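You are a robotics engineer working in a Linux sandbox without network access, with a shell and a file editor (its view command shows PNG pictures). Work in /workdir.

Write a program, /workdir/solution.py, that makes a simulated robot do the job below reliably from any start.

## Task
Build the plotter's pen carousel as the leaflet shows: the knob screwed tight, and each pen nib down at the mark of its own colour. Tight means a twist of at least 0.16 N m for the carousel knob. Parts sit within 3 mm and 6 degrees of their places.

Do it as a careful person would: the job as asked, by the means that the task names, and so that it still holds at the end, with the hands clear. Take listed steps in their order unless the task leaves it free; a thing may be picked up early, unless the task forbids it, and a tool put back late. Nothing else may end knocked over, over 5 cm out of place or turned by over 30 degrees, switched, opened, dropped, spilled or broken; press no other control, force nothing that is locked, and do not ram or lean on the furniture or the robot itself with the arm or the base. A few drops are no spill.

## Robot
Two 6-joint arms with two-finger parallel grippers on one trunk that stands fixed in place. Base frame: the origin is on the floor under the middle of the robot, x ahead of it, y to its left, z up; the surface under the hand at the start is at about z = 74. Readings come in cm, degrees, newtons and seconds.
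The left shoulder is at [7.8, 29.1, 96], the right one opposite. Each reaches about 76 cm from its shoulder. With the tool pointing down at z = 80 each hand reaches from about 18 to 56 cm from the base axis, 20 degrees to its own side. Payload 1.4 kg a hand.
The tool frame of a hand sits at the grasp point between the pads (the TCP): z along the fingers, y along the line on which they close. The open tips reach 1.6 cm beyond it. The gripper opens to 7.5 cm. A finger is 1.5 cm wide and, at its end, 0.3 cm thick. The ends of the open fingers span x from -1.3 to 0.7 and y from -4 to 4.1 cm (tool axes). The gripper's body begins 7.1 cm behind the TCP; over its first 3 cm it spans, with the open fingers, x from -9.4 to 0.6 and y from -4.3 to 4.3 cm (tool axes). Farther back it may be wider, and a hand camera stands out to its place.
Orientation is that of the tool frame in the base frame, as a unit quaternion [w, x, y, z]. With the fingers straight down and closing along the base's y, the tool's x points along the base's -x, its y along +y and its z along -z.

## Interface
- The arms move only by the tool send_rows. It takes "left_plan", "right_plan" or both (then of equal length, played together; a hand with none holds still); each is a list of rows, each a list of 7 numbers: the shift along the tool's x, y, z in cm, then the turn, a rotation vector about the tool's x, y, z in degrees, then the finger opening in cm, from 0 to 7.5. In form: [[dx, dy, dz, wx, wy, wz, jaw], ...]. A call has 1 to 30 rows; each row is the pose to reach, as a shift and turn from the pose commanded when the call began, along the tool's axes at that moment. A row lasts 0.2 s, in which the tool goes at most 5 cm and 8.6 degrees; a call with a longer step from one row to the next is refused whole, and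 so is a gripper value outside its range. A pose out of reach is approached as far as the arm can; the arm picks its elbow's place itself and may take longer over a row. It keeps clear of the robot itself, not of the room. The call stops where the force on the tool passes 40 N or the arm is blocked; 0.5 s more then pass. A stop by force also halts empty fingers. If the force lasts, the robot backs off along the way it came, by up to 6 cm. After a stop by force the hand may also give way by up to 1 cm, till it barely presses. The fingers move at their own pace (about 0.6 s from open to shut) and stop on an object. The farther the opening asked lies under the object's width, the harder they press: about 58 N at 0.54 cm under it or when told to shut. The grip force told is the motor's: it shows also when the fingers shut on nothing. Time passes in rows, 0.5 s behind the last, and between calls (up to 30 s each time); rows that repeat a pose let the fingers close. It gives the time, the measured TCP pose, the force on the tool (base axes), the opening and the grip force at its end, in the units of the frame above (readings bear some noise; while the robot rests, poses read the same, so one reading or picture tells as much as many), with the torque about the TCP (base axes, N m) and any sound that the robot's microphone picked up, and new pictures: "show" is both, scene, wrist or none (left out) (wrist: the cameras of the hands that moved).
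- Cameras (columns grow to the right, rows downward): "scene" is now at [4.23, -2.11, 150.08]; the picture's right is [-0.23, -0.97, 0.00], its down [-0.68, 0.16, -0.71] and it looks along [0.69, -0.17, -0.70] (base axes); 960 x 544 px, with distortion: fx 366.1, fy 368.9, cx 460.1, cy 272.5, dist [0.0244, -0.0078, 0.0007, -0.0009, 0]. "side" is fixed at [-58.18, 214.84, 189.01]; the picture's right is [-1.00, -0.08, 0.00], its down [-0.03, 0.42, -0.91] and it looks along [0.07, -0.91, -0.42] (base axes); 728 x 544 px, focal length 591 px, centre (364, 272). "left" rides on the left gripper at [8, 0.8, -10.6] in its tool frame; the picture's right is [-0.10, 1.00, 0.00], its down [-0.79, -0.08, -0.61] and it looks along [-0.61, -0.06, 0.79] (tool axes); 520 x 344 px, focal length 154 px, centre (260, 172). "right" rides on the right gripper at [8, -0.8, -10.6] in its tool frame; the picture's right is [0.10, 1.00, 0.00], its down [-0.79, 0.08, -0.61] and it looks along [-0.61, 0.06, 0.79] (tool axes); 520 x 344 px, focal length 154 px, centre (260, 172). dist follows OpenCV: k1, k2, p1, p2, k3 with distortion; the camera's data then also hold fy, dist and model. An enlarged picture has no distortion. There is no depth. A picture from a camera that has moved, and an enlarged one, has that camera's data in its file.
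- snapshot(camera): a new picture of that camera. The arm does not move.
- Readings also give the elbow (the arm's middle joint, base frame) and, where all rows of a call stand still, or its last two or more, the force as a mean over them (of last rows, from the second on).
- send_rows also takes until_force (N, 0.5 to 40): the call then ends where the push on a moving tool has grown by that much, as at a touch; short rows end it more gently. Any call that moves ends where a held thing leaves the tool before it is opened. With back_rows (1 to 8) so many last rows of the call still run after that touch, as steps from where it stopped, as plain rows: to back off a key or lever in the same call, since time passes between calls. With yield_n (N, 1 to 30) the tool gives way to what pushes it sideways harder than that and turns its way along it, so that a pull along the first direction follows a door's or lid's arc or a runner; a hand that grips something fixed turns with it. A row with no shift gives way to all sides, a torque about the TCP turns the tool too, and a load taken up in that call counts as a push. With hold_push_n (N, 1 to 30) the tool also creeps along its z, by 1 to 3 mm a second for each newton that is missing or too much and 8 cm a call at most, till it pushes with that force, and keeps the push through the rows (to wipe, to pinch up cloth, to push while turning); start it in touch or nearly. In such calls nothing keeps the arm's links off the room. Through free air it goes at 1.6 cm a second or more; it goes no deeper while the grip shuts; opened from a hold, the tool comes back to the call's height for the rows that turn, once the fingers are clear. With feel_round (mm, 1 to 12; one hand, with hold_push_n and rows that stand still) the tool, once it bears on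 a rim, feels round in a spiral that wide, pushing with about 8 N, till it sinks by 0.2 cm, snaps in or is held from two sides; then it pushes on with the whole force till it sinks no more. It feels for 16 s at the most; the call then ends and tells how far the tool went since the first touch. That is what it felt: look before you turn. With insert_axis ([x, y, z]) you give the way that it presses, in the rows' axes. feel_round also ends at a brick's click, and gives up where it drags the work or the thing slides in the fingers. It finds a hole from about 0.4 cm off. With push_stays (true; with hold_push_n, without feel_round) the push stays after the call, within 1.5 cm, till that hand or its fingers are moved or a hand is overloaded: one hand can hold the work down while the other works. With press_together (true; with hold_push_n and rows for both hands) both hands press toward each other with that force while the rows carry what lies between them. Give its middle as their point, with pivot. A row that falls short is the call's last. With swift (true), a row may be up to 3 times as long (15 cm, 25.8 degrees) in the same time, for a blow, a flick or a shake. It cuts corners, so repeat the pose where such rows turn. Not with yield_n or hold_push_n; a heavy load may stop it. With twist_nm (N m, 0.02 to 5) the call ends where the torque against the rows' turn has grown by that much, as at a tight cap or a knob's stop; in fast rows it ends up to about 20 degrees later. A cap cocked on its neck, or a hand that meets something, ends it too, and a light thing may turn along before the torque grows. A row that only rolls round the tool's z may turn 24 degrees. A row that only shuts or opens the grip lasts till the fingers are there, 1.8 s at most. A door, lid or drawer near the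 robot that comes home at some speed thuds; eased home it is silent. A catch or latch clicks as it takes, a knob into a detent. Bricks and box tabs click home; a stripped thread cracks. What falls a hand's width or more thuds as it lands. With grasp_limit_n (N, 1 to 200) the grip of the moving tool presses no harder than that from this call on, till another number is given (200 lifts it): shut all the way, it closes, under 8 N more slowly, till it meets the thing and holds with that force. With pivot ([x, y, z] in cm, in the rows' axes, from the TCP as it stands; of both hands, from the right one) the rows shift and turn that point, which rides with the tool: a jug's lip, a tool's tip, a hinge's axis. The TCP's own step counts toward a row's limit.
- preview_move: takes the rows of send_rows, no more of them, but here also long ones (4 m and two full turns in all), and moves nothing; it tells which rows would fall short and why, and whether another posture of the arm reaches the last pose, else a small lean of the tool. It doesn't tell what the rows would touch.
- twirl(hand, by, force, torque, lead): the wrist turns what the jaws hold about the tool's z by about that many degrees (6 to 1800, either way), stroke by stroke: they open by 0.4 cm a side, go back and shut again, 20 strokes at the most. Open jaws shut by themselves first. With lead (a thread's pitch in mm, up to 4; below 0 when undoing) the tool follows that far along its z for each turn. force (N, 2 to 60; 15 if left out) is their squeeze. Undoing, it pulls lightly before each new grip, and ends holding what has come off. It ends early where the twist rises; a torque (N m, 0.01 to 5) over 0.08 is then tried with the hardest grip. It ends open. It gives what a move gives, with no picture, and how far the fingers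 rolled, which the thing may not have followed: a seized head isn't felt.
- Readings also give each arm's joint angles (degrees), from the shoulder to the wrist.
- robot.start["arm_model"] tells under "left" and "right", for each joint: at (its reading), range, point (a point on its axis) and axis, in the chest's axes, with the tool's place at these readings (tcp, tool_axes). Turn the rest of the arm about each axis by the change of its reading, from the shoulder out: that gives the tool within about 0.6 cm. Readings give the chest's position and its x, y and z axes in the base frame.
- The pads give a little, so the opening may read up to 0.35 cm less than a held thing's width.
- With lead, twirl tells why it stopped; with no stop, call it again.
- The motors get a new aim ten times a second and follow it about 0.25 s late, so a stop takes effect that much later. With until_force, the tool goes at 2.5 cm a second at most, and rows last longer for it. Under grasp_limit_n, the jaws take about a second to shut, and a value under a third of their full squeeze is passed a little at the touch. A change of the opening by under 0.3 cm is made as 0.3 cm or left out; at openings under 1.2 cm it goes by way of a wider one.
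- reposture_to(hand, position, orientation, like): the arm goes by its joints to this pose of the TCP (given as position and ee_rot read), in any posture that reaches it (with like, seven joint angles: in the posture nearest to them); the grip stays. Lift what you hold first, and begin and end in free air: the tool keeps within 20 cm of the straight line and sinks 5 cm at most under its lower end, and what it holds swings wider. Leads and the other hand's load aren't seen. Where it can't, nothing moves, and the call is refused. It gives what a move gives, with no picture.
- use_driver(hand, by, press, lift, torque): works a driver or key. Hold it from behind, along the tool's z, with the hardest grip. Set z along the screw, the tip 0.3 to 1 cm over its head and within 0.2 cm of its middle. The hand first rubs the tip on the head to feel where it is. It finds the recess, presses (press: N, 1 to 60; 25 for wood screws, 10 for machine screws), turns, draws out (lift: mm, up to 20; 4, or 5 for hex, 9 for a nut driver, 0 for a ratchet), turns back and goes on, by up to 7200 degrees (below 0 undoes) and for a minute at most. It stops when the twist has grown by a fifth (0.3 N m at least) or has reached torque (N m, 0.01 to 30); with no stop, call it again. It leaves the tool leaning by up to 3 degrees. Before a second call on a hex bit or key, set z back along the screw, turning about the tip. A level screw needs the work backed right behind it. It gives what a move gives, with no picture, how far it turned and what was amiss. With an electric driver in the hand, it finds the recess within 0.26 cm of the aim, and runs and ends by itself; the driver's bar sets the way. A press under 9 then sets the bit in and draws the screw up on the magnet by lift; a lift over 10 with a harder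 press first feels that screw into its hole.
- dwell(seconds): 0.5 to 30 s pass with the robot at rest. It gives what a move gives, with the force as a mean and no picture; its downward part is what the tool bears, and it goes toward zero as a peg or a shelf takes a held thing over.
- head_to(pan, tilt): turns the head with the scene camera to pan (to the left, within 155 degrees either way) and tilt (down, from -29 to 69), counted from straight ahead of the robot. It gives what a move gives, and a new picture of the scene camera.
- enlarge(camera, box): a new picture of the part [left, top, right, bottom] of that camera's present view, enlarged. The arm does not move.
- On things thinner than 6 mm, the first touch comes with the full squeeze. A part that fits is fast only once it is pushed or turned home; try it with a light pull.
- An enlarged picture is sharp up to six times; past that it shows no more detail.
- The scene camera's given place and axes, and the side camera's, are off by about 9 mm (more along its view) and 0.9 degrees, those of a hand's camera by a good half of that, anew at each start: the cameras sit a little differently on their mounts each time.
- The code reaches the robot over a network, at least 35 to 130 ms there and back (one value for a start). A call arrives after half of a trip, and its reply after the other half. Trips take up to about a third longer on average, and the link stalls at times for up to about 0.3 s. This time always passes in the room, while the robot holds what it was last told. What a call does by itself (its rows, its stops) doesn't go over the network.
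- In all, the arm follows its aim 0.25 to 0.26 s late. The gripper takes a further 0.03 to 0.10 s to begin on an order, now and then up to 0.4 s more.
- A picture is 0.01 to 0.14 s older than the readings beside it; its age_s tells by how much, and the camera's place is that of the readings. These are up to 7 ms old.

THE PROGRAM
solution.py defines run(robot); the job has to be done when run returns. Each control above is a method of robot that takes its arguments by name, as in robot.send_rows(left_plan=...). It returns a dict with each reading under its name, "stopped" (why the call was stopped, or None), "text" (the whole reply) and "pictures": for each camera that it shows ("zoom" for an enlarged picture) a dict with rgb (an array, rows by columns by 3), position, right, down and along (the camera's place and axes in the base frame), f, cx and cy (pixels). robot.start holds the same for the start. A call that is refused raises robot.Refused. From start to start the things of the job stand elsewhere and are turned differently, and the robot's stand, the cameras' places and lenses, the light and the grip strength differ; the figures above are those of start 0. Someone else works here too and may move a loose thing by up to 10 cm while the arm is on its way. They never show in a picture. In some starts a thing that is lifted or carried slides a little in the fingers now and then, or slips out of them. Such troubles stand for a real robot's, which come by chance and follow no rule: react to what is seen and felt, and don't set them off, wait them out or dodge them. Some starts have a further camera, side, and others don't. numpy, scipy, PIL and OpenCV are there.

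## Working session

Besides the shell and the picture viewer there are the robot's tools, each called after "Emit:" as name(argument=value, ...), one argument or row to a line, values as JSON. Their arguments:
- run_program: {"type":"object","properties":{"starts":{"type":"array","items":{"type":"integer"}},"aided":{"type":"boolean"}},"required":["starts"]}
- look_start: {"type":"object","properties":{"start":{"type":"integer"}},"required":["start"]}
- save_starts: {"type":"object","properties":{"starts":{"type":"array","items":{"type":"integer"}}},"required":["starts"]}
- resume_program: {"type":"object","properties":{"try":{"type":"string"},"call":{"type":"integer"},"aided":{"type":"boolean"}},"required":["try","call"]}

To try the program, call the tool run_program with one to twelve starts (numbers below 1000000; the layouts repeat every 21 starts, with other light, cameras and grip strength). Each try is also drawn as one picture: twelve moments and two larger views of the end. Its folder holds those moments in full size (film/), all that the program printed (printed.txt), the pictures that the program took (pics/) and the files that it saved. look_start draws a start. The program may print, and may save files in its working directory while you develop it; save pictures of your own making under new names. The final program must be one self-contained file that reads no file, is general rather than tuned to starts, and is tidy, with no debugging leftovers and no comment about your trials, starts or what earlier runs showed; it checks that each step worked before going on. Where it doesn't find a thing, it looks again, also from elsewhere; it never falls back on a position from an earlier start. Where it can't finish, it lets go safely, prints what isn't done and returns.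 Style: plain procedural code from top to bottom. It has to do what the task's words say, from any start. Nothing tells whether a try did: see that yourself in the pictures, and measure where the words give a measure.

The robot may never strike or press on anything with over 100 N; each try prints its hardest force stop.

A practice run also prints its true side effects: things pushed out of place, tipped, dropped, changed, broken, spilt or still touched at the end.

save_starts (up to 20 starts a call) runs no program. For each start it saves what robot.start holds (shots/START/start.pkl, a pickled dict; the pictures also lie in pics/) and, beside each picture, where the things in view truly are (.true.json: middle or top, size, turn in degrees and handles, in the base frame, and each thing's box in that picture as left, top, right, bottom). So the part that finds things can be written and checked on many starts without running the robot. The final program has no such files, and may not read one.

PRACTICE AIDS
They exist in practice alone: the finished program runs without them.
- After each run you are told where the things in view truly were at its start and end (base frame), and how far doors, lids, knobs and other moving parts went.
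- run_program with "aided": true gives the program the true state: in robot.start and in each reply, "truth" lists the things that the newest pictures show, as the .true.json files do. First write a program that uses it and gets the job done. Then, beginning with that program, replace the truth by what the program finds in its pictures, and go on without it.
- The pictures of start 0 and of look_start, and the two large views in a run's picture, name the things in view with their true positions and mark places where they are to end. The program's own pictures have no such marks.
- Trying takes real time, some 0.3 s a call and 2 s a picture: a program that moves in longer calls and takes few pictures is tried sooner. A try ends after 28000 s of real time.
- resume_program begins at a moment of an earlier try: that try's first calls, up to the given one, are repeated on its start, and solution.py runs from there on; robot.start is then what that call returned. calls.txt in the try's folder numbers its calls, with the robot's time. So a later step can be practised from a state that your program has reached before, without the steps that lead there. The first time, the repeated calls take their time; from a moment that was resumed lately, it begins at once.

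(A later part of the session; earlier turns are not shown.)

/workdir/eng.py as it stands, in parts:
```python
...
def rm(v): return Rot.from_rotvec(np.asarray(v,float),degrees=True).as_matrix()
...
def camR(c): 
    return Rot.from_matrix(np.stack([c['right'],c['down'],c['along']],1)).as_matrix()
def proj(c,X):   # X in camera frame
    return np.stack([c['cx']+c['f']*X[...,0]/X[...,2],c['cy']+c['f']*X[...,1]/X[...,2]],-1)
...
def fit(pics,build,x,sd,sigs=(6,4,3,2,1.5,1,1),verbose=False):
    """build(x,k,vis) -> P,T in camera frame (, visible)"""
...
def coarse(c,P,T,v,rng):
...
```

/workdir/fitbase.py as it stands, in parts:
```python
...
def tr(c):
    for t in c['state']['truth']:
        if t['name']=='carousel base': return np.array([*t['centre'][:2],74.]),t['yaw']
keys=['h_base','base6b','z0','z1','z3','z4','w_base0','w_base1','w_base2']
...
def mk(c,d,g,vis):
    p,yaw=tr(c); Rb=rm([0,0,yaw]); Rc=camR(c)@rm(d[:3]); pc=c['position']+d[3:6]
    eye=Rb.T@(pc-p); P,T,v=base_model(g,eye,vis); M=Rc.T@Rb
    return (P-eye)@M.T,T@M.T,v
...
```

```bash
cd /workdir && cat eng.py && cat fitbase.py && cat fitparts.py
```

```text
import numpy as np, cv2, pickle
from scipy.spatial.transform import Rotation as Rot
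np.set_printoptions(precision=2,suppress=True,linewidth=200)
def rm(v): return Rot.from_rotvec(np.asarray(v,float),degrees=True).as_matrix()
def rv(R): return Rot.from_matrix(R).as_rotvec(degrees=True)
def camR(c): 
    return Rot.from_matrix(np.stack([c['right'],c['down'],c['along']],1)).as_matrix()
def proj(c,X):   # X in camera frame
    return np.stack([c['cx']+c['f']*X[...,0]/X[...,2],c['cy']+c['f']*X[...,1]/X[...,2]],-1)
def circle(r,z,n,c=(0,0),a0=0,a1=360):
    a=np.radians(a0+(a1-a0)*(np.arange(n)+.5)/n)
    return np.stack([c[0]+r*np.cos(a),c[1]+r*np.sin(a),np.full(n,z*1.)],1),np.stack([-np.sin(a),np.cos(a),0*a],1)
def line(a,b,n):
    a,b=np.array(a,float),np.array(b,float); t=(np.arange(n)[:,None]+.5)/n
    return a+(b-a)*t,np.tile((b-a)/np.linalg.norm(b-a),(n,1))
def flanks(r0,z0,r1,z1,eye,n,c=(0,0)):
    e=np.array(eye[:2])-c; d=np.linalg.norm(e); k=(r1-r0)/(z1-z0)
    q=(r0+k*(eye[2]-z0))/d
    w=np.arccos(np.clip(q,-1,1)); out=[]
    for s in(-1,1):
        a=np.arctan2(e[1],e[0])+s*w; u=np.array([np.cos(a),np.sin(a)])
        out.append(line([*(c+r0*u),z0],[*(c+r1*u),z1],n))
    return out
def cat(L): return np.vstack([l[0] for l in L]),np.vstack([l[1] for l in L])
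def hidden(P,eye,inside,far=14):
    d=eye-P; L=np.linalg.norm(d,axis=1,keepdims=True); d=d/L
    t=np.arange(0.12,far,0.1)
    return inside(P[:,None]+d[:,None]*t[None,:,None]).any(1)
def grad(c):
    if 'g' not in c:
        im=cv2.GaussianBlur(c['rgb'].astype(np.float32),(0,0),0.7)
        c['g']=im
    return c['g']
def find_edges(c,uv,nrm,sig,reach):
    im=grad(c); s=np.arange(-reach-1,reach+1.01,0.5); tn=np.stack([-nrm[:,1],nrm[:,0]],1)
    prof=0
    for o in(-1.5,0,1.5):
        m=(uv[:,None]+nrm[:,None]*s[None,:,None]+o*tn[:,None]).astype(np.float32)
        prof=prof+cv2.remap(im,m[...,0],m[...,1],cv2.INTER_LINEAR,borderMode=cv2.BORDER_REPLICATE)/3
    g=np.linalg.norm(prof[:,2:]-prof[:,:-2],axis=2); s=s[1:-1]
    pk=np.zeros_like(g,bool); pk[:,1:-1]=(g[:,1:-1]>=g[:,2:])&(g[:,1:-1]>g[:,:-2])
    sc=np.where(pk,g/(g+12)*np.exp(-s**2/2/sig**2),0)
    k=np.clip(sc.argmax(1),1,len(s)-2); i=np.arange(len(k))
    a,b,cc=g[i,k-1],g[i,k],g[i,k+1]
    off=s[k]+0.5*np.clip(0.5*(a-cc)/np.minimum(a-2*b+cc,-1e-6),-.5,.5)
    return off,np.where(sc.max(1)>0,b*b/(b*b+64),0)
def fit(pics,build,x,sd,sigs=(6,4,3,2,1.5,1,1),verbose=False):
    """build(x,k,vis) -> P,T in camera frame (, visible)"""
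    x0=np.array(x,float); x=x0.copy(); sd=np.array(sd,float)
    for sig in sigs:
        A=[];B=[];W=[]
        for k,c in enumerate(pics):
            P,T,v=build(x,k,True)
            uv=proj(c,P); t=proj(c,P+T*0.01)-uv; t/=np.linalg.norm(t,axis=1,keepdims=True)+1e-12; n=np.stack([-t[:,1],t[:,0]],1)
            H,Wd=c['rgb'].shape[:2]
            v=v&(P[:,2]>1)&(uv[:,0]>2)&(uv[:,1]>2)&(uv[:,0]<Wd-3)&(uv[:,1]<H-3)
            off,w=find_edges(c,uv[v]-0.5,n[v],sig,3*sig)
            J=np.stack([((proj(c,build(x+np.eye(len(x))[j]*1e-3,k,False)[0][v])-uv[v])*n[v]).sum(1)/1e-3 for j in range(len(x))],1)
            A.append(J);B.append(off);W.append(w); c['dbg']=(uv[v],n[v],off,w)
        A=np.vstack(A);B=np.hstack(B);W=np.hstack(W); dx=np.zeros(len(x))
        for it in range(5):
            r=B-A@dx; w=W/(1+(r/(0.5*sig))**2)**2/max(0.5*sig,0.5)**2
            Hs=A.T@(A*w[:,None])+np.diag(1/sd**2)
            dx=np.linalg.solve(Hs,A.T@(w*B)+(x0-x)/sd**2)
        x=x+dx
    r=B-A@dx
    return x,np.mean(W*np.exp(-r*r/2/0.8**2)),np.sqrt(np.diag(np.linalg.inv(Hs)))
def draw(c,k=2):
    im=cv2.resize(c['rgb'],None,fx=k,fy=k,interpolation=cv2.INTER_CUBIC)
    uv,n,off,w=c['dbg']
    for p,o,ww in zip(uv,off,w):
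        cv2.circle(im,(int((p[0]*k-.5)*16),int((p[1]*k-.5)*16)),18,(0,255,0) if abs(o)<1 and ww>.3 else (255,0,0),-1,cv2.LINE_AA,4)
    return im
def coarse(c,P,T,v,rng):
    uv=proj(c,P[v]); t=proj(c,P[v]+T[v]*0.01)-uv; t/=np.linalg.norm(t,axis=1,keepdims=True)
    im=cv2.GaussianBlur(c['rgb'].astype(np.float32),(0,0),1.5)
    gx,gy=cv2.Sobel(im,cv2.CV_32F,1,0)/8,cv2.Sobel(im,cv2.CV_32F,0,1)/8
    xx,yy,xy=(gx*gx).sum(2),(gy*gy).sum(2),(gx*gy).sum(2); m=xx+yy+16
    a,b=np.pad((xx-yy)/m,600),np.pad(2*xy/m,600)
    S=np.zeros((2*rng+1,2*rng+1),np.float32)
    for (u,w),(tx,ty) in zip(np.round(uv-.5).astype(int)+600,t):
        if rng<u<a.shape[1]-rng-1 and rng<w<a.shape[0]-rng-1:
            S+=(ty*ty-tx*tx)*a[w-rng:w+rng+1,u-rng:u+rng+1]-2*tx*ty*b[w-rng:w+rng+1,u-rng:u+rng+1]
    j,i=np.unravel_index(S.argmax(),S.shape)
    return S.max()/len(uv),np.array([i-rng,j-rng])
from eng import *
from PIL import Image
LOG,PP=pickle.load(open('runs/005_start0/log.pkl','rb'))
LOG,P6=pickle.load(open('runs/006_start4/log.pkl','rb')); PP.update(P6)
names='hb rc ro ri hc mi mo ma ps hp pa rs R zt zs zb'.split()
g0=np.array([1.4,4.4,0.94,0.64,2.48,5.5,6.68,14.4,1.0,5.55,0,0.39,6.8,1.25,7.25,0.1]); NG=len(g0)
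def base_model(g,eye,vis):
    hb,rc,ro,ri,hc,mi,mo,ma,ps,hp,pa,rs,R,zt,zs,zb=g; L=[]
    for k in range(8):
        a=45*k+22.5; u=np.array([np.cos(np.radians(a)),np.sin(np.radians(a))]); c=rc*u
        L+=[circle(ro,hc,16,c),circle(ri,hc,14,c),circle(ro,hb,12,c)]+flanks(ro,hb,ro,hc,eye,3,c)
        L+=[circle(mi,hb,6,a0=a-ma,a1=a+ma),circle(mo,hb,6,a0=a-ma,a1=a+ma),circle(R,zt,6,a0=a-ma,a1=a+ma),circle(R,zb,6,a0=a-ma,a1=a+ma)]
        for s in(-1,1):
            w=np.array([np.cos(np.radians(a+s*ma)),np.sin(np.radians(a+s*ma))]); L.append(line([*(mi*w),hb],[*(mo*w),hb],4))
    cs=[ps*2**.5*np.array([np.cos(np.radians(pa+45+90*k)),np.sin(np.radians(pa+45+90*k))]) for k in range(4)]
    for k in range(4): L+=[line([*cs[k],hb],[*cs[k],hp],12),line([*cs[k],hp],[*cs[k-1],hp],6),line([*cs[k],hb],[*cs[k-1],hb],6)]
    L+=flanks(rs,6.1,rs,7.1,eye,4)+[circle(rs-.08,zs,8)]
    P,T=cat(L)
    if not vis: return P,T,None
    def inside(Q):
        x,y,z=Q[...,0],Q[...,1],Q[...,2]; a=np.arctan2(y,x); r=np.hypot(x,y); b=(a)%(np.pi/4)-np.pi/8
        d=np.hypot(r*np.cos(b)-rc,r*np.sin(b)); b2=(a-np.radians(pa)+np.pi/4)%(np.pi/2)-np.pi/4
        return ((d<ro-.02)&(z<hc-.02))|((r*np.cos(b2)<ps-.02)&(z<hp-.02))|((r<rs-.02)&(z<7.2))|((r<R-.03)&(z<hb-.02))
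    return P,T,~hidden(P,eye,inside)
def tr(c):
    for t in c['state']['truth']:
        if t['name']=='carousel base': return np.array([*t['centre'][:2],74.]),t['yaw']
keys=['h_base','base6b','z0','z1','z3','z4','w_base0','w_base1','w_base2']
pics=[PP[k] for k in keys]
def mk(c,d,g,vis):
    p,yaw=tr(c); Rb=rm([0,0,yaw]); Rc=camR(c)@rm(d[:3]); pc=c['position']+d[3:6]
    eye=Rb.T@(pc-p); P,T,v=base_model(g,eye,vis); M=Rc.T@Rb
    return (P-eye)@M.T,T@M.T,v
if __name__=='__main__':
  D=[]
  for k,c in zip(keys,pics):
    best=max([(coarse(c,*mk(c,np.array([0,0,ro,*(c['along']*dz)]),g0,True),70),ro,dz) for ro in(-4,-2,0,2,4) for dz in(-1,0,1)],key=lambda b:b[0][0])
    (s,sh),ro,dz=best
    d=np.array([np.degrees(sh[1]/c['f']),-np.degrees(sh[0]/c['f']),ro,*(c['along']*dz)])
    d,sc,_=fit([c],lambda x,k,vis:mk(c,x,g0,vis),d,[5,5,5,2,2,2]); D.append(d)
  x=np.hstack([g0]+D); sd=np.hstack([[.0001,.0001,.1,.1,.3,.3,.3,2,.2,.4,3,.1,.1,.2,.3,.2]]+[[5,5,5,2,2,2]]*len(D))
  x,sc,e=fit(pics,lambda x,k,vis:mk(pics[k],x[NG+6*k:NG+6+6*k],x[:NG],vis),x,sd,(4,3,3,2,2,1.5,1,1))
  print({n:round(float(v),3) for n,v in zip(names,x)},sc)
  for k,c,d in zip(keys,pics,x[NG:].reshape(-1,6)):
    st=c['state']; p=np.array(st['right_position']); q=st['right_ee_rot']; R=Rot.from_quat([*q[1:],q[0]]).as_matrix()
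    Ew=camR(c)@rm(d[:3])@camR(c).T
    print(k,'cam shift',d[3:],'rot world',rv(Ew),'tool',R.T@rv(Ew),'tcp err',c['position']+d[3:]+Ew@(p-c['position'])-p,np.array(st['right_joint angles']).round())
  Image.fromarray(np.vstack([draw(pics[0])[150:900,400:1440],draw(pics[7])])).save('pics/a.png')
  pickle.dump(dict(zip(keys,x[NG:].reshape(-1,6))),open('camcorr.pkl','wb'))
from eng import *
from PIL import Image
import sys
LOG,PP=pickle.load(open('runs/006_start4/log.pkl','rb'))
cc=pickle.load(open('camcorr.pkl','rb'))
def tube(g,eye):
    ro,ri,h,rt=g
    return [circle(ri,h,40),circle(rt,h,40),circle(ro,0.05,40),circle(ri,0,30)]+flanks(ro,.1,ro,h-.1,eye,12), lambda r,z,x,y:(r>ri+.02)&(r<ro-.02)&(z<h-.1)&(z>0)
def knob(g,eye):
    rw,rt,h,hw,rn,rh=g
    return [circle(rt,h,40),circle(rh,h,24),circle(rw,hw,40),circle(rn,0,30),circle(rw,h-.15,40)]+flanks(rw,hw,rw,h-.15,eye,8)+flanks(rn,0,rn,hw,eye,8), lambda r,z,x,y:((r<rw-.03)&(z>hw+.02)&(z<h-.17))|((r<rn-.02)&(z>0)&(z<h-.02))|((r<rt-.03)&(z>hw+.02)&(z<h-.02))
def pen(g,eye):
    rc,h,zc,rf,z1,z0,rt=g
    return [circle(rt,h,24),circle(rc,zc,24),circle(rf,z1,24),circle(rf,z0,24)]+flanks(rc,z1,rc,h-.15,eye,14), lambda r,z,x,y:((r<rc-.02)&(z<h-.1))|((r<rf-.02)&(z<z1-.02)&(z>z0))
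def disc(g,eye):
    R,t,rc,rh,rb,h,s,pa=g; L=[circle(R,t,70),circle(R,0,70),circle(rb,h,30),circle(rb,t,30)]+flanks(rb,t,rb,h,eye,5)
    for k in range(8):
        a=np.radians(22.5+45*k); c=rc*np.array([np.cos(a),np.sin(a)]); L+=[circle(rh,t,14,c),circle(rh,0,14,c)]
    cs=[s*2**.5*np.array([np.cos(np.radians(pa+45+90*k)),np.sin(np.radians(pa+45+90*k))]) for k in range(4)]
    L+=[line([*cs[k],h],[*cs[k-1],h],8) for k in range(4)]
    def ins(r,z,x,y):
        b=np.arctan2(y,x)%(np.pi/4)-np.pi/8
        return ((r<R-.02)&(z<t-.02)&(z>0)&(np.hypot(r*np.cos(b)-rc,r*np.sin(b))>rh+.02))|((r<rb-.02)&(z<h-.02))
    return L,ins
M=dict(tube=(tube,[1.7,1.48,2.8,1.66],[.1,.1,.001,.1],'tube'),knob=(knob,[1.52,1.4,2.4,1.1,1.0,.42],[.1,.1,.001,.3,.2,.1],'knob'),
 red=(pen,[.58,6.6,4.1,.85,3.6,3.3,.48],[.05,.001,.3,.05,.2,.001,.1],'red carousel pen'),disc=(disc,[5.45,.5,4.4,.64,1.7,1.8,1.04,0],[.001,.2,.1,.1,.2,.1,.1,3],'guide disc'))
outs=[]
for n,(fn,g0,gs,tn) in M.items():
    keys=['h_'+n]+[f'w_{n}{k}' for k in range(3)]; pics=[PP[k] for k in keys]; g0=np.array(g0); NG=len(g0)
    def mk(c,d,g,vis):
        t=[t for t in c['state']['truth'] if tn in t['name'] and 'board' not in t['name']][0]
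        p=np.array([*t['centre'][:2],t['foot_top_z'][0]]); Rb=rm([0,0,t['yaw']]); Rc=camR(c)@rm(d[:3]); pc=c['position']+d[3:6]
        eye=Rb.T@(pc-p); L,ins=fn(g,eye); P,T=cat(L); Mx=Rc.T@Rb
        v=~hidden(P,eye,lambda Q:ins(np.hypot(Q[...,0],Q[...,1]),Q[...,2],Q[...,0],Q[...,1])) if vis else None
        return (P-eye)@Mx.T,T@Mx.T,v
    D=[]
    for k,c in zip(keys,pics):
        d0=cc['h_base'] if k[0]=='h' else np.zeros(6)
        C=[]
        for ro in(-4,0,4):
          for dz in((-1.5,-.75,0,.75,1.5) if k[0]=='w' else (0,)):
            dd=d0+np.array([0,0,ro*(k[0]=='w'),*((lambda v:v/np.linalg.norm(v))(c['along']+c['right']*(260-c['cx'])/c['f']+c['down']*(172-c['cy'])/c['f'])*dz)])
            for it in range(2):
                s,sh=coarse(c,*mk(c,dd,g0,True),110 if it==0 else 15)
                P=mk(c,dd,g0,False)[0]; z=P[:,2].mean()
                dd=dd-np.array([0,0,0,*((c['right']*sh[0]+c['down']*sh[1])*z/c['f'])])
            C.append((s,dd))
        d=max(C,key=lambda b:b[0])[1]
        d,sc,_=fit([c],lambda x,k,vis:mk(c,x,g0,vis),d,[5,5,5,2,2,2] if k[0]=='w' else [.05,.05,.05,.2,.2,.2]); D.append(d)
    x=np.hstack([g0]+D); sd=np.hstack([gs,[.05,.05,.05,.2,.2,.2]]+[[5,5,5,2,2,2]]*3)
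    x,sc,e=fit(pics,lambda x,k,vis:mk(pics[k],x[NG+6*k:NG+6+6*k],x[:NG],vis),x,sd,(4,3,3,2,2,1.5,1,1))
    print(n,x[:NG].round(3).tolist(),sc); print(x[NG:].reshape(-1,6))
    for c in pics[:3]:
        im=draw(c); m=(c['dbg'][0].mean(0)*2).astype(int); r=250; im=np.pad(im,((r,r),(r,r),(0,0)))
        outs.append(cv2.resize(im[m[1]:m[1]+2*r,m[0]:m[0]+2*r],(330,330),interpolation=cv2.INTER_AREA))
Image.fromarray(np.hstack([np.vstack(outs[i:i+3]) for i in range(0,12,3)])).save('pics/a.png')
```

```bash
cd /workdir && cat feas.py && cat e4.py && cat mm.py && cat tab.py && ls runs runs/007_start1
```

```text
from kin import *
import json,glob
np.set_printoptions(precision=1,suppress=True)
def things(s):
    T={}
    for f in glob.glob(f'shots/{s}/pics/*.true.json'):
        for x in json.load(open(f))['things']: T[x['name']]=x
    return T
al=np.array([-.61,0,.79]); dn=np.array([-.79,0,-.61]); cc=np.array([8,0,-10.6])-1.25*al
def cam_pts(h):
    y=.8 if h=='left' else -.8
    P=[cc+[0,y,0]+1.25*(a*al+b*dn+c*np.array([0,1,0])) for a in(-1,0,1) for b in(-1,0,1) for c in(-1,0,1)]
    P+=[np.array([-1.4,0,-12.5])*(1-t)+(cc+[0,y,0])*t+[0,0,.4] for t in np.linspace(0,1,8)]
    return np.array(P)
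def fing(j):
    P=[]
    for s in(-1,1):
        for x,z,t in[(.55,1.55,.3),(-.7,1.55,.3),(-1.5,.8,.4),(.6,-1,.75),(-3,-1,.6),(.6,-3.5,1.7),(-5.6,-3.5,.6),(.6,-6,2.8),(-9.4,-5.4,1),(-9.4,-7,2.8)]:
            P+=[[x,s*j/2,z],[x,s*(j/2+t),z]]
    return np.array(P)
def clear(P,T):
    d=np.full(len(P),99.)
    for a,b in(('blue','orange'),('green','yellow')):
        A,B=np.array(T[a+' carousel pen']['centre'][:2]),np.array(T[b+' carousel pen']['centre'][:2]); m=(A+B)/2; u=(B-A)/np.linalg.norm(B-A); n=np.array([-u[1],u[0]]); n*=np.sign(n[0])
        s,t=(P[:,:2]-m)@u,(P[:,:2]-m)@n
        d=np.minimum(d,np.linalg.norm(np.maximum(np.stack([abs(s)-9,abs(t)-2,P[:,2]-79.2],1),0),axis=1))
        d=np.minimum(d,np.linalg.norm(np.maximum(np.stack([np.hypot(abs(abs(s)-4.4)-2.2,t)-.6,P[:,2]-82.5],1),0),axis=1))
    return d.min()
for s in range(20):
    T=things(s)
    for n,h in(('spacer tube','right'),('carousel knob','right'),('guide disc','left')):
        t=T[n]; p=np.array(t['centre']); p[2]+=0.9+(.7 if 'disc' in n else .3 if 'knob' in n else 0); d=p[:2]-[6,30 if h=='left' else -30]; az=np.degrees(np.arctan2(d[1],d[0]))
        out=[]
        for leans in((0,),(-10,10),(-20,20)):
            best=(-1,)
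            for dp in range(-90,91,5):
                for phi in range(0,60,3):
                  for le in leans:
                    R=tool(az+dp,phi,le)
                    if not ok(h,p,R,ms=.5): continue
                    C=cam_pts(h)@R.T+p
                    c=min(clear(np.vstack([C,fing(5)@R.T+p]),T),C[:,2].min()-74.8,2.5)
                    sc=c-.002*abs(dp)-.002*phi
                    if sc>best[0]: best=(sc,round(float(c),1),dp,phi,le)
            out.append(best[1:])
            if best[1]>=2.4: break
        if np.linalg.norm(d)>56: print(s,n,p,round(np.linalg.norm(d),1),t['tilt'],out)
def run(robot):
    init(robot)
    go('left',[19,51,100],tool(55,10))
    go('right',[19,-51,100],tool(-55,10))
    head(-12,59)
    zoom('scene',[200,120,720,415],'over')
    for n in ['base','disc','tube','knob','black','red']:
        zoomat('scene',truth(n)['centre'],6,'h_'+n)
    b=np.array(truth('base')['centre'])
    zoomat('scene',b+[22,7,10],3,'leaf')
    for h,s in(('left',1),('right',-1)):
        go(h,[34,s*18,92],tool(-s*20,5))
        snap(h,'tmp'); zoom(h,[195,125,325,211],h+'_f75')
        go(h,jaw=3,hold=3); zoom(h,[195,125,325,211],h+'_f30')
        go(h,[42,b[1]+s*8,89],tool(-s*45,20),jaw=7.5)
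        snap(h,'tmp'); zoomat(h,truth('base')['centre'],3,h+'_base')
        go(h,[19,s*51,100],tool(s*55,10))
    done()
import sys, numpy as np
from PIL import Image, ImageDraw
# usage: mm.py out cols width files...
out,cols,w=sys.argv[1],int(sys.argv[2]),int(sys.argv[3]); fs=sys.argv[4:]
ims=[]
for f in fs:
    i=Image.open(f).convert('RGB'); i=i.resize((w,int(i.height*w/i.width)),Image.LANCZOS)
    ImageDraw.Draw(i).text((3,3),f.split('/')[-1],fill=(255,255,0)); ims.append(i)
h=max(i.height for i in ims); rows=(len(ims)+cols-1)//cols
m=Image.new('RGB',(w*cols,h*rows))
for k,i in enumerate(ims): m.paste(i,((k%cols)*w,(k//cols)*h))
m.save(out)
import pickle, json, numpy as np
for s in range(20):
    d = pickle.load(open(f'shots/{s}/start.pkl','rb'))
    things={}
    import glob
    for f in glob.glob(f'shots/{s}/pics/*.true.json'):
        t=json.load(open(f))
        if isinstance(t,dict): t=t.get('things',t)
        for x in t: things[x['name']]=x
    print('== start',s, 'L',d['left_position'],'R',d['right_position'],'head',d['head pan, tilt'], list(d['pictures']), 'chest', d['chest position'])
    for n,x in things.items():
        print('    ',n,x.get('centre'),x.get('size'),x.get('yaw'),x.get('tilt'),x.get('foot_top_z'))
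runs:
002_start0
003_start0
004_start0
005_start0
006_start4
007_start1
007_start11
007_start13
007_start16
007_start3
007_start7

runs/007_start1:
calls.txt
film
film.png
h_base.png
h_black.png
h_disc.png
h_knob.png
h_red.png
h_tube.png
leaf.png
left_base.png
left_f30.png
left_f75.png
log.pkl
log.txt
over.png
pics
printed.txt
right_base.png
right_f30.png
right_f75.png
solution.py
tmp.png
```

```bash
cd /workdir && python3 mm.py pics/a.png 2 900 runs/007_start{1,3,7,11,13,16}/over.png && python3 mm.py pics/b.png 3 600 runs/007_start{1,3,7,11,13,16}/leaf.png && python3 mm.py pics/c.png 4 440 runs/007_start{1,7,13}/{left_f75,left_f30,right_f30,right_base}.png; python3 tab.py | head -30; cat shots/3/pics/000_scene.true.json | head -c 2500
```

```text
== start 0 L [29.33, 15.88, 102.31] R [28.5, -42.48, 96.78] head [-13.5, 44.5] ['scene', 'right', 'left', 'side'] chest [-0.0, -0.01, 96.0]
     carousel base [52.6, -13.4, 77.6] [13.6, 13.6, 7.3] -123.0 0 [74.0, 81.3]
     spacer tube [59.0, -29.6, 76.2] [3.6, 3.4, 2.8] -98.0 0 [74.8, 77.6]
     guide disc [61.3, 24.2, 75.7] [10.9, 10.9, 1.8] 4.0 0 [74.8, 76.6]
     black carousel pen [46.7, 18.9, 79.2] [1.7, 1.7, 6.6] -96.0 0 [75.9, 82.5]
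     red carousel pen [48.2, -36.9, 79.2] [1.7, 1.7, 6.6] -92.0 0 [75.9, 82.5]
     orange carousel pen [47.8, -45.7, 79.2] [1.7, 1.7, 6.6] -92.0 0 [75.9, 82.5]
     yellow carousel pen [47.6, 27.7, 79.2] [1.7, 1.7, 6.6] -96.0 0 [75.9, 82.5]
     green carousel pen [46.3, 14.5, 79.2] [1.7, 1.7, 6.6] -96.0 0 [75.9, 82.5]
     blue carousel pen [48.4, -32.5, 79.2] [1.7, 1.7, 6.6] -92.0 0 [75.9, 82.5]
     purple carousel pen [47.2, 23.3, 79.2] [1.7, 1.7, 6.6] -96.0 0 [75.9, 82.5]
     pink carousel pen [48.0, -41.3, 79.2] [1.7, 1.7, 6.6] -92.0 0 [75.9, 82.5]
     carousel knob [61.6, -49.2, 76.0] [3.1, 3.1, 2.4] 26.0 0 [74.8, 77.2]
     carousel knob board [54.5, -39.3, 76.6] [20.0, 19.0, 5.2] -92.0 0 [74.0, 79.2]
     carousel disc board [53.3, 20.4, 76.6] [20.0, 19.0, 5.2] -96.0 0 [74.0, 79.2]
     small yellow t-shirt [34.7, 50.8, 77.5] None None None None
== start 1 L [31.65, 23.53, 99.17] R [28.86, -42.26, 96.75] head [-1.1, 56.1] ['scene', 'right', 'left', 'side'] chest [0.0, -0.01, 95.99]
     carousel base [53.1, -7.4, 77.6] [13.6, 13.6, 7.3] -102.0 0 [74.0, 81.3]
     spacer tube [63.8, -33.6, 76.2] [3.6, 3.4, 2.8] 115.0 0 [74.8, 77.6]
     guide disc [59.3, 25.0, 75.7] [10.9, 10.9, 1.8] 107.0 0 [74.8, 76.6]
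     black carousel pen [48.1, 16.8, 79.2] [1.7, 1.7, 6.6] -94.0 0 [75.9, 82.5]
     red carousel pen [48.3, -34.8, 79.2] [1.7, 1.7, 6.6] -85.0 0 [75.9, 82.5]
     orange carousel pen [49.0, -43.5, 79.2] [1.7, 1.7, 6.6] -85.0 0 [75.9, 82.5]
     yellow carousel pen [48.8, 25.6, 79.2] [1.7, 1.7, 6.6] -94.0 0 [75.9, 82.5]
     green carousel pen [47.7, 12.4, 79.2] [1.7, 1.7, 6.6] -94.0 0 [75.9, 82.5]
     blue carousel pen [47.9, -30.4, 79.2] [1.7, 1.7, 6.6] -85.0 0 [75.9, 82.5]
     purple carousel pen [48.4, 21.2, 79.2] [1.7, 1.7, 6.6] -94.0 0 [75.9, 82.5]
     pink carousel pen [48.6, -39.2, 79.2] [1.7, 1.7, 6.6] -85.0 0 [75.9, 82.5]
     carousel knob [55.3, -49.9, 75.2] [3.1, 3.1, 2.4] 55.0 0 [74.0, 76.4]
     carousel disc board [54.6, 18.5, 76.6] [20.0, 19.0, 5.2] -94.0 0 [74.0, 79.2]
{"time_s": 0.0, "things": [{"name": "carousel base", "centre": [52.8, -20.5, 77.6], "size": [13.6, 13.6, 7.3], "yaw": -79.0, "tilt": 0, "foot_top_z": [74.0, 81.3], "box": [477, 250, 539, 302]}, {"name": "spacer tube", "centre": [55.7, -38.9, 76.2], "size": [3.6, 3.4, 2.8], "yaw": -16.0, "tilt": 0, "foot_top_z": [74.8, 77.6], "box": [573, 242, 592, 261]}, {"name": "guide disc", "centre": [59.5, 4.0, 75.7], "size": [10.9, 10.9, 1.8], "yaw": -56.0, "tilt": 0, "foot_top_z": [74.8, 76.6], "box": [374, 246, 422, 286]}, {"name": "black carousel pen", "centre": [46.7, 5.7, 79.2], "size": [1.7, 1.7, 6.6], "yaw": -82.0, "tilt": 0, "foot_top_z": [75.9, 82.5], "box": [387, 293, 396, 308]}, {"name": "red carousel pen", "centre": [46.3, -44.9, 79.2], "size": [1.7, 1.7, 6.6], "yaw": -91.0, "tilt": 0, "foot_top_z": [75.9, 82.5], "box": [623, 262, 636, 277]}, {"name": "orange carousel pen", "centre": [46.1, -53.7, 79.2], "size": [1.7, 1.7, 6.6], "yaw": -91.0, "tilt": 0, "foot_top_z": [75.9, 82.5], "box":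 [662, 257, 676, 272]}, {"name": "yellow carousel pen", "centre": [45.5, 14.4, 79.2], "size": [1.7, 1.7, 6.6], "yaw": -82.0, "tilt": 0, "foot_top_z": [75.9, 82.5], "box": [342, 305, 349, 319]}, {"name": "green carousel pen", "centre": [47.3, 1.3, 79.2], "size": [1.7, 1.7, 6.6], "yaw": -82.0, "tilt": 0, "foot_top_z": [75.9, 82.5], "box": [408, 288, 417, 302]}, {"name": "blue carousel pen", "centre": [46.3, -40.5, 79.2], "size": [1.7, 1.7, 6.6], "yaw": -91.0, "tilt": 0, "foot_top_z": [75.9, 82.5], "box": [604, 264, 616, 279]}, {"name": "purple carousel pen", "centre": [46.1, 10.0, 79.2], "size": [1.7, 1.7, 6.6], "yaw": -82.0, "tilt": 0, "foot_top_z": [75.9, 82.5], "box": [364, 299, 375, 313]}, {"name": "pink carousel pen", "centre": [46.2, -49.3, 79.2], "size": [1.7, 1.7, 6.6], "yaw": -91.0, "tilt": 0, "foot_top_z": [75.9, 82.5], "box": [643, 259, 656, 274]}, {"name": "carousel knob", "centre": [63.3, -58.3, 75.4], "size": [3.1, 3.1, 2.4], "yaw": 84.0, "tilt": 64, "foot_top_z": [73.2, 77.7], "box": [639, 212, 654, 226]}, {"name": "carousel disc board", "centre": [52.7, 8.7, 76.6], "size": [20.0, 19.0, 5.2], "yaw": -82.0, "tilt": 0, "foot_top_z": [74.0, 79.2], "box": [335, 252, 434, 345]}, {"name": "carousel knob board", "centre": [52.6, -47.2, 76.6], "size": [20.0, 19.0, 5.2], "yaw": -91.0, "tilt": 0, "foot_top_z": [74.0, 79.2], "box": [565, 226, 680, 303]}, {"name": "small yellow t-shirt", "centre": [34.7, 40.8, 77.5], "corners": [[39.7, 28.9, 75.4], [44.6, 36.2, 74.6], [27.Traceback (most recent call last):
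  File "/workdir/tab.py", line 12, in <module>
    print('    ',n,x.get('centre'),x.get('size'),x.get('yaw'),x.get('tilt'),x.get('foot_top_z'))
    ~~~~~^^^^^^^^^^^^^^^^^^^^^^^^^^^^^^^^^^^^^^^^^^^^^^^^^^^^^^^^^^^^^^^^^^^^^^^^^^^^^^^^^^^^^^^
BrokenPipeError: [Errno 32] Broken pipe
```

View /workdir/pics/a.png

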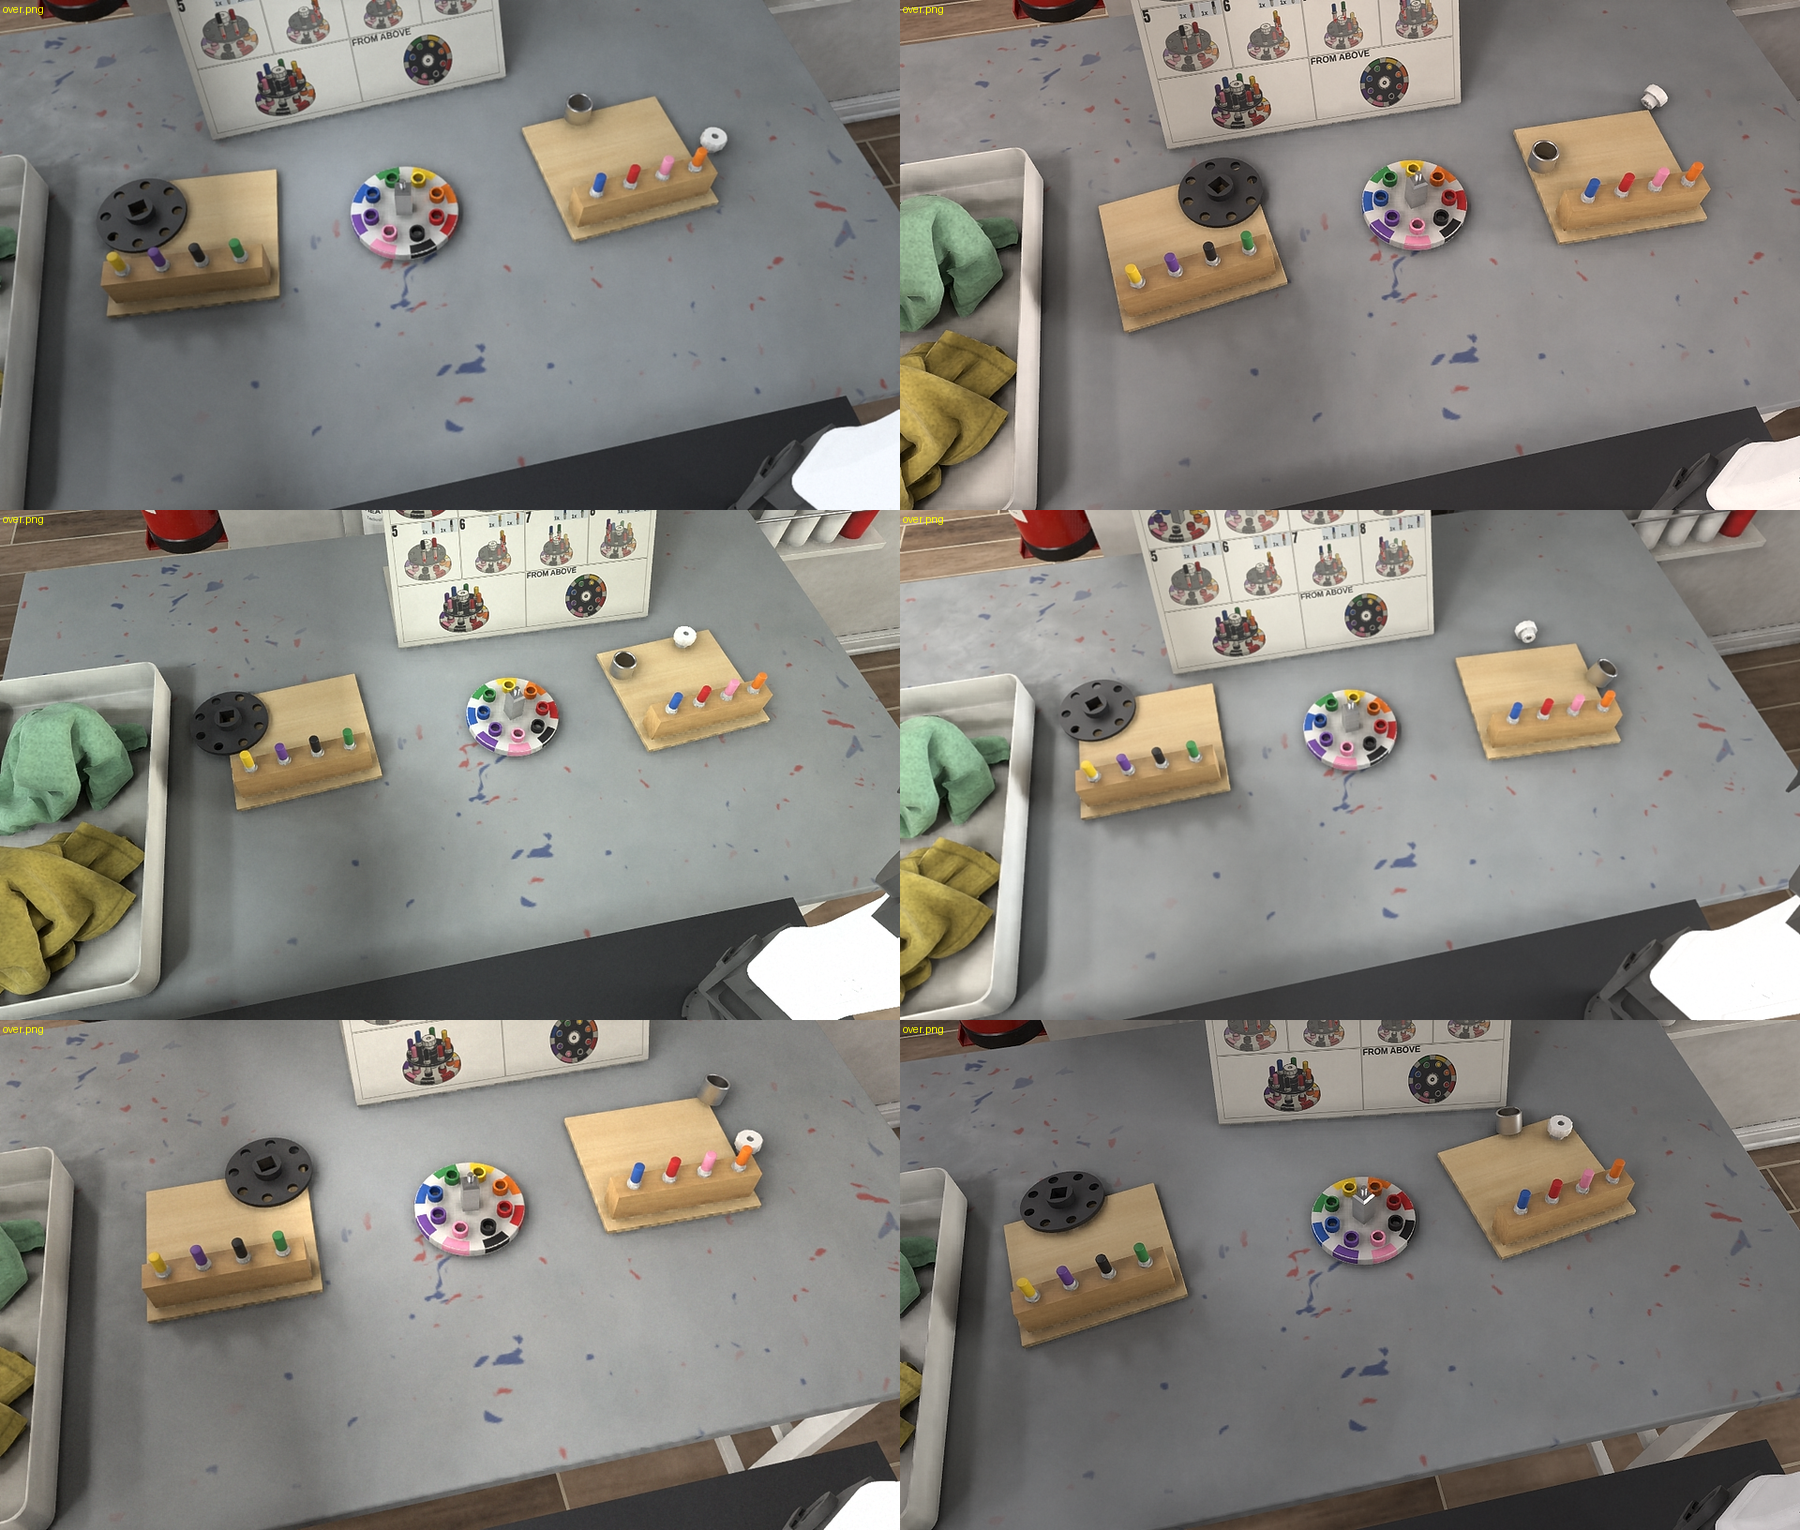

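View /workdir/pics/b.png

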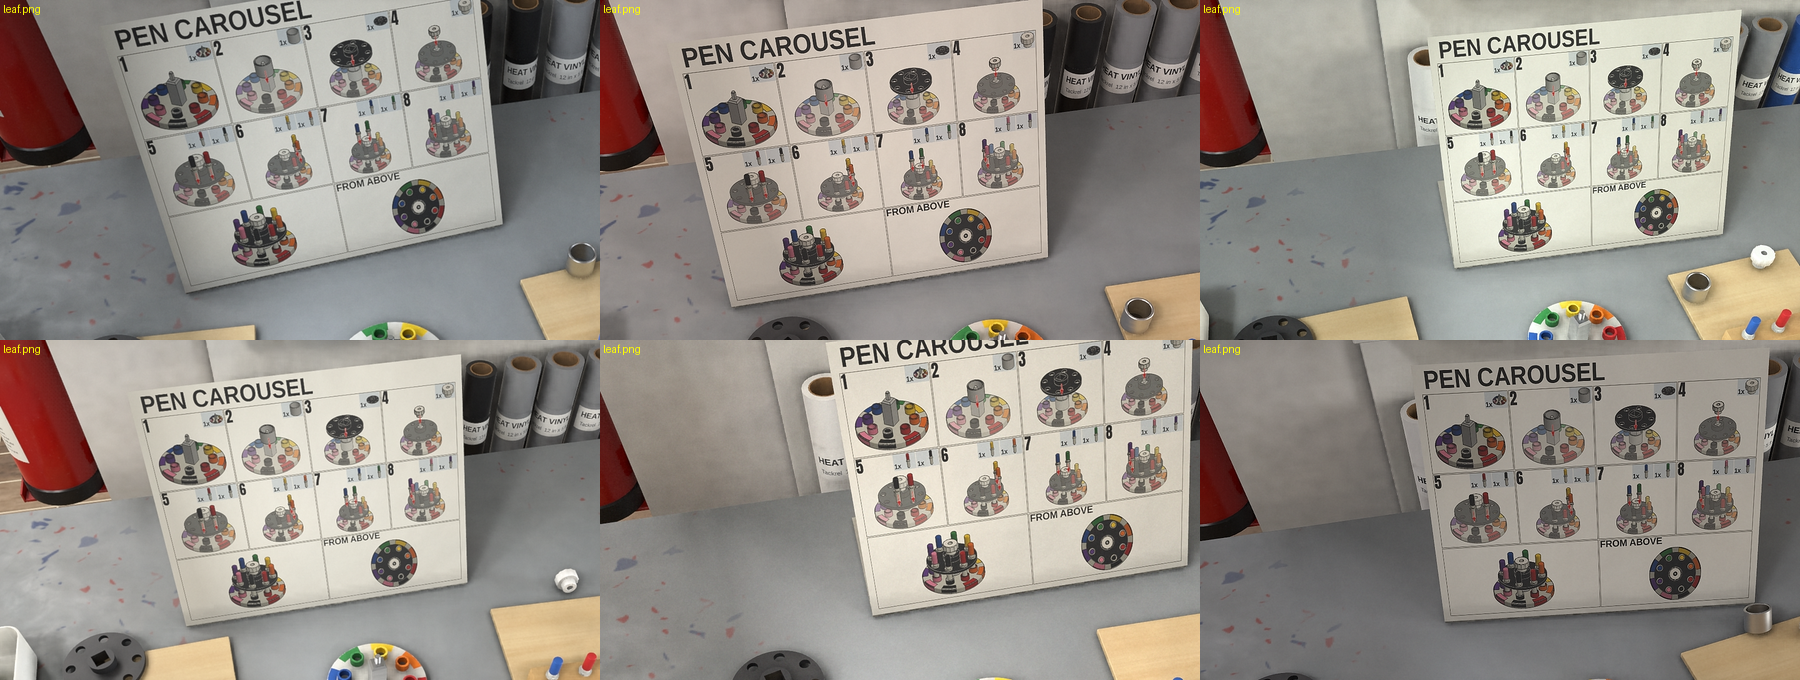

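View /workdir/pics/c.png

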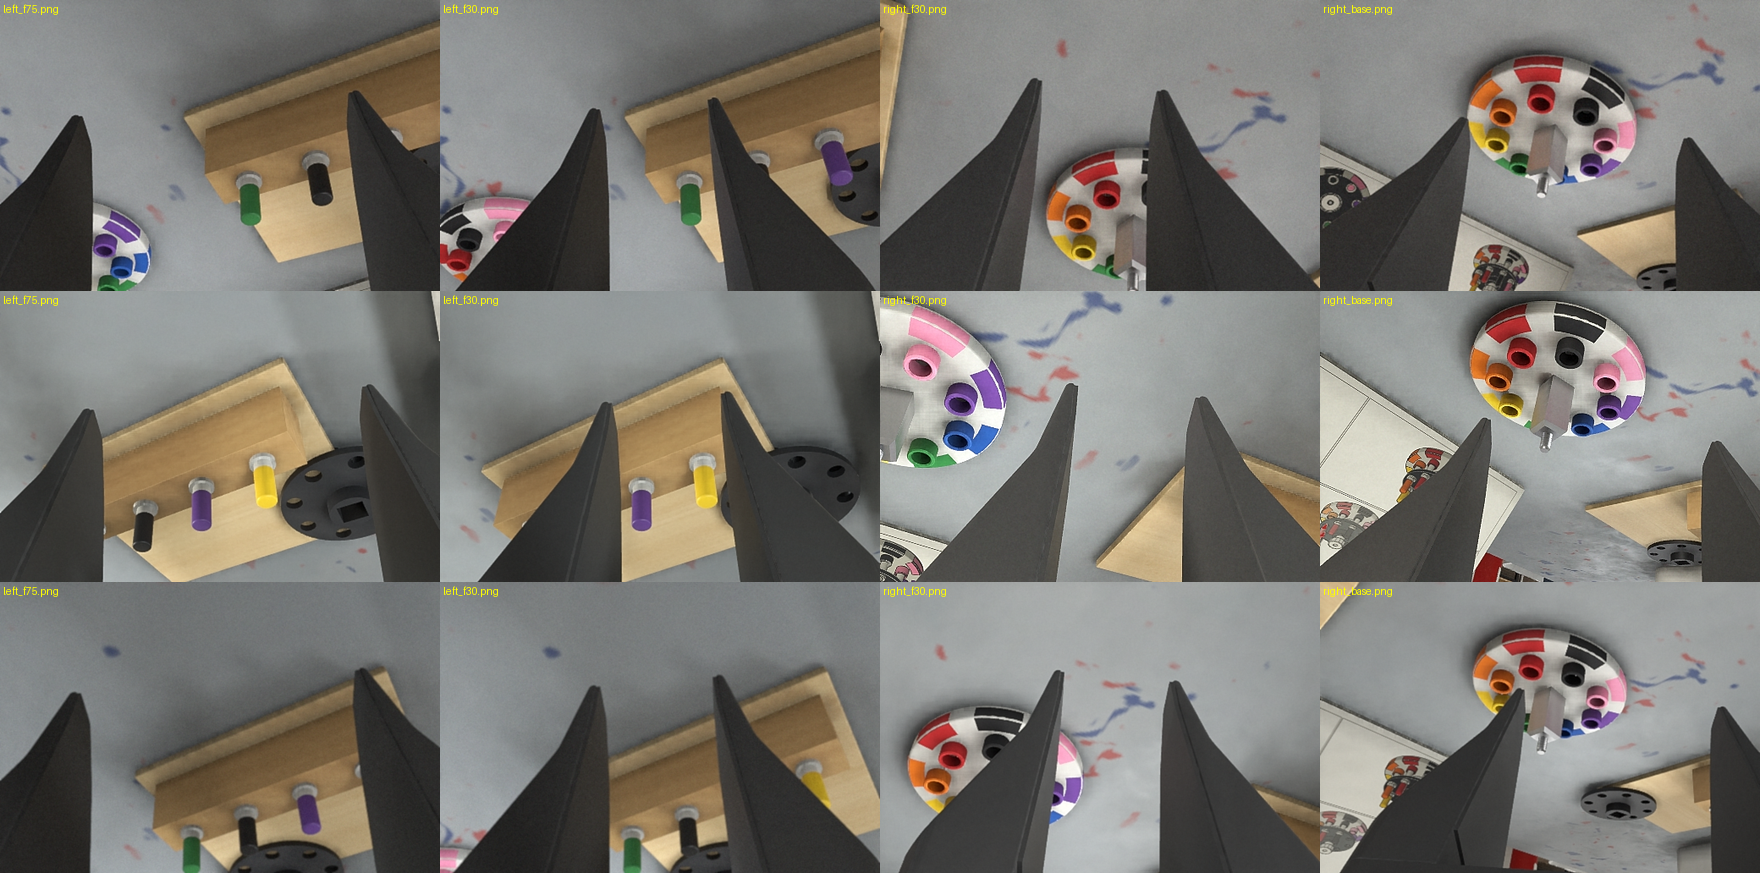

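```bash
cd /workdir && cat > an1.py <<'E'
from eng import *
import colorsys
cols='black red orange yellow green blue purple pink'.split()
for s in (1,3,7,11,13,16):
    LOG,PP=pickle.load(open(f'runs/007_start{s}/log.pkl','rb'))
    if s==1: print({k:(v if k not in('rgb','state') else '') for k,v in PP['over'].items()}); print(LOG[0][1].keys())
    # fingertips
    for h in('left','right'):
        out=[]
        for k in('f75','f30'):
            c=PP[h+'_'+k]; st=c['state']; q=st[h+'_ee_rot']; R=Rot.from_quat([*q[1:],q[0]]).as_matrix(); p=np.array(st[h+'_position'])
            Rc=R.T@camR(c); pc=R.T@(c['position']-p); j=st[h+'_opening']
            g=cv2.GaussianBlur(c['rgb'].max(2).astype(np.float32),(0,0),1)
            for sg in(-1,1):
                u,v=proj(c,Rc.T@(np.array([.55,sg*(j/2+.1),1.55])-pc))
                u0,v0=max(int(u)-45,0),max(int(v)-45,0); w=g[v0:v0+110,u0:u0+90]
                m=(w<(np.percentile(w,8)+np.percentile(w,75))/2).astype(np.uint8)
                n,lab=cv2.connectedComponents(m); l=np.bincount(lab[-1][lab[-1]>0]).argmax()
                yy,xx=np.nonzero(lab==l); t=yy.min(); uu=xx[yy<t+6].mean()+u0+.5; vv=t+v0
                d=Rc@np.array([(uu-c['cx'])/c['f'],(vv-c['cy'])/c['f'],1])
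                out.append((round(uu-u,1),round(vv-v,1)))
        print(s,h,round(c['f']),j,pc,np.array(out).ravel())
E
python3 an1.py
cat > an2.py <<'E'
from eng import *
import fitbase as fb
cols='black red orange yellow green blue purple pink'.split()
for s in (1,3,7,11,13,16):
    LOG,PP=pickle.load(open(f'runs/007_start{s}/log.pkl','rb'))
    c=PP['h_base']; mk=fb.mk; g0=fb.g0
    (sc,sh),dz=max([(coarse(c,*mk(c,np.array([0,0,0,*(c['along']*dz)]),g0,True),90),dz) for dz in(-1.5,0,1.5)],key=lambda b:b[0][0])
    d=np.array([np.degrees(sh[1]/c['f']),-np.degrees(sh[0]/c['f']),0,*(c['along']*dz)])
    d,sc,_=fit([c],lambda x,k,vis:mk(c,x,g0,vis),d,[2,2,2,2,2,2])
    o=PP['over']; Rc=camR(c)@rm(d[:3]); pc=c['position']+d[3:]; p,yaw=fb.tr(c)
    def px(P):
        u,v=proj(o,Rc.T@(P-pc)); return o['rgb'][int(v)-1:int(v)+2,int(u)-1:int(u)+2].reshape(-1,3).mean(0).round().astype(int).tolist()
    T={t['name']:t for t in o['state']['truth']}
    print(s,round(sc,2),d,'table',px(p+[-10,5,0]),px(p+[-20,-10,0]),'wood',px(np.array([*T['carousel disc board']['centre'][:2],74.8])+[2,0,0]),'knob',px(np.array(T['carousel knob']['centre'])+[0,1,1.1]),'disc',px(np.array(T['guide disc']['centre'])+[0,3,-.3]))
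    print('  mark',[px(p+rm([0,0,yaw-67.5+45*k])@[6.1,0,1.4]) for k in range(8)])
    print('  pen ',[px(np.array(T[n+' carousel pen']['centre'])+[0,0,2.2]) for n in cols])
E
python3 an2.py
```

```text
{'position': array([  2.79,  -1.58, 147.78]), 'right': array([-0.21, -0.98,  0.  ]), 'down': array([-0.84,  0.18, -0.52]), 'along': array([ 0.5 , -0.11, -0.86]), 'f': 762.2, 'cx': 479.3, 'cy': 281.3, 'age_s': 0.025, 'rgb': '', 'state': ''}
dict_keys(['stopped', 'clock', 'left_position', 'left_ee_rot', 'left_wrist_force', 'left_wrist_torque', 'left_opening', 'left_gripper_force', 'left_joint angles', 'left_elbow', 'right_position', 'right_ee_rot', 'right_wrist_force', 'right_wrist_torque', 'right_opening', 'right_gripper_force', 'right_joint angles', 'right_elbow', 'chest position', 'chest axes', 'head pan, tilt', 'truth', 'arm_model'])
1 left 615 3.02 [  8.     0.75 -10.63] [-3.   0.2 -5.9 -0.4 -6.7  0.8 -4.1  0.4]
1 right 615 2.96 [  7.96  -0.79 -10.75] [-17.6 -21.9   9.3 -17.1 -10.8 -19.7   4.6 -16.9]
3 left 615 3.07 [  7.93   0.78 -10.64] [ -5.9  11.8  36.2 -45.4  -0.6  10.1 -13.3 -37. ]
3 right 615 3.0 [  7.92  -0.79 -10.7 ] [-27.3  18.3 -15.8  16.6 -38.3   3.8 -16.9  17.1]
7 left 615 3.02 [  7.98   0.78 -10.64] [ 9.6  5.6  9.9  4.2  7.5  5.7 11.1  5.2]
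7 right 615 2.96 [  7.97  -0.82 -10.72] [ 21.7  -5.4  42.9   0.1  29.9  -3.6  31.5 -25.3]
11 left 615 3.01 [  7.92   0.78 -10.62] [-18.3  -7.    6.1 -13.4 -14.6  -8.1  -1.3 -10.5]
11 right 615 3.04 [  7.92  -0.74 -10.73] [14.8 11.4 -7.2  8.3 -4.6  6.  -4.7  9.3]
13 left 615 3.08 [  7.89   0.78 -10.62] [-4.4 -2.6  9.1 -5.4 -3.6 -2.3  1.4 -2.2]
13 right 615 3.04 [  7.95  -0.77 -10.72] [25.4 -6.2 14.4 -5.9 19.3 -7.4 17.6 -6.1]
16 left 615 2.95 [  7.9    0.78 -10.64] [-14.1  13.5  10.7  10.5  -9.3  12.5   4.4  10.9]
16 right 615 3.02 [  7.94  -0.75 -10.67] [ -1.4 -27.7   6.5 -24.9   0.2 -26.4   7.2 -25. ]Traceback (most recent call last):
  File "/workdir/an2.py", line 14, in <module>
    print(s,round(sc,2),d,'table',px(p+[-10,5,0]),px(p+[-20,-10,0]),'wood',px(np.array([*T['carousel disc board']['centre'][:2],74.8])+[2,0,0]),'knob',px(np.array(T['carousel knob']['centre'])+[0,1,1.1]),'disc',px(np.array(T['guide disc']['centre'])+[0,3,-.3]))
                                                                                         ~^^^^^^^^^^^^^^^^^^^^^^^
KeyError: 'carousel disc board'
```

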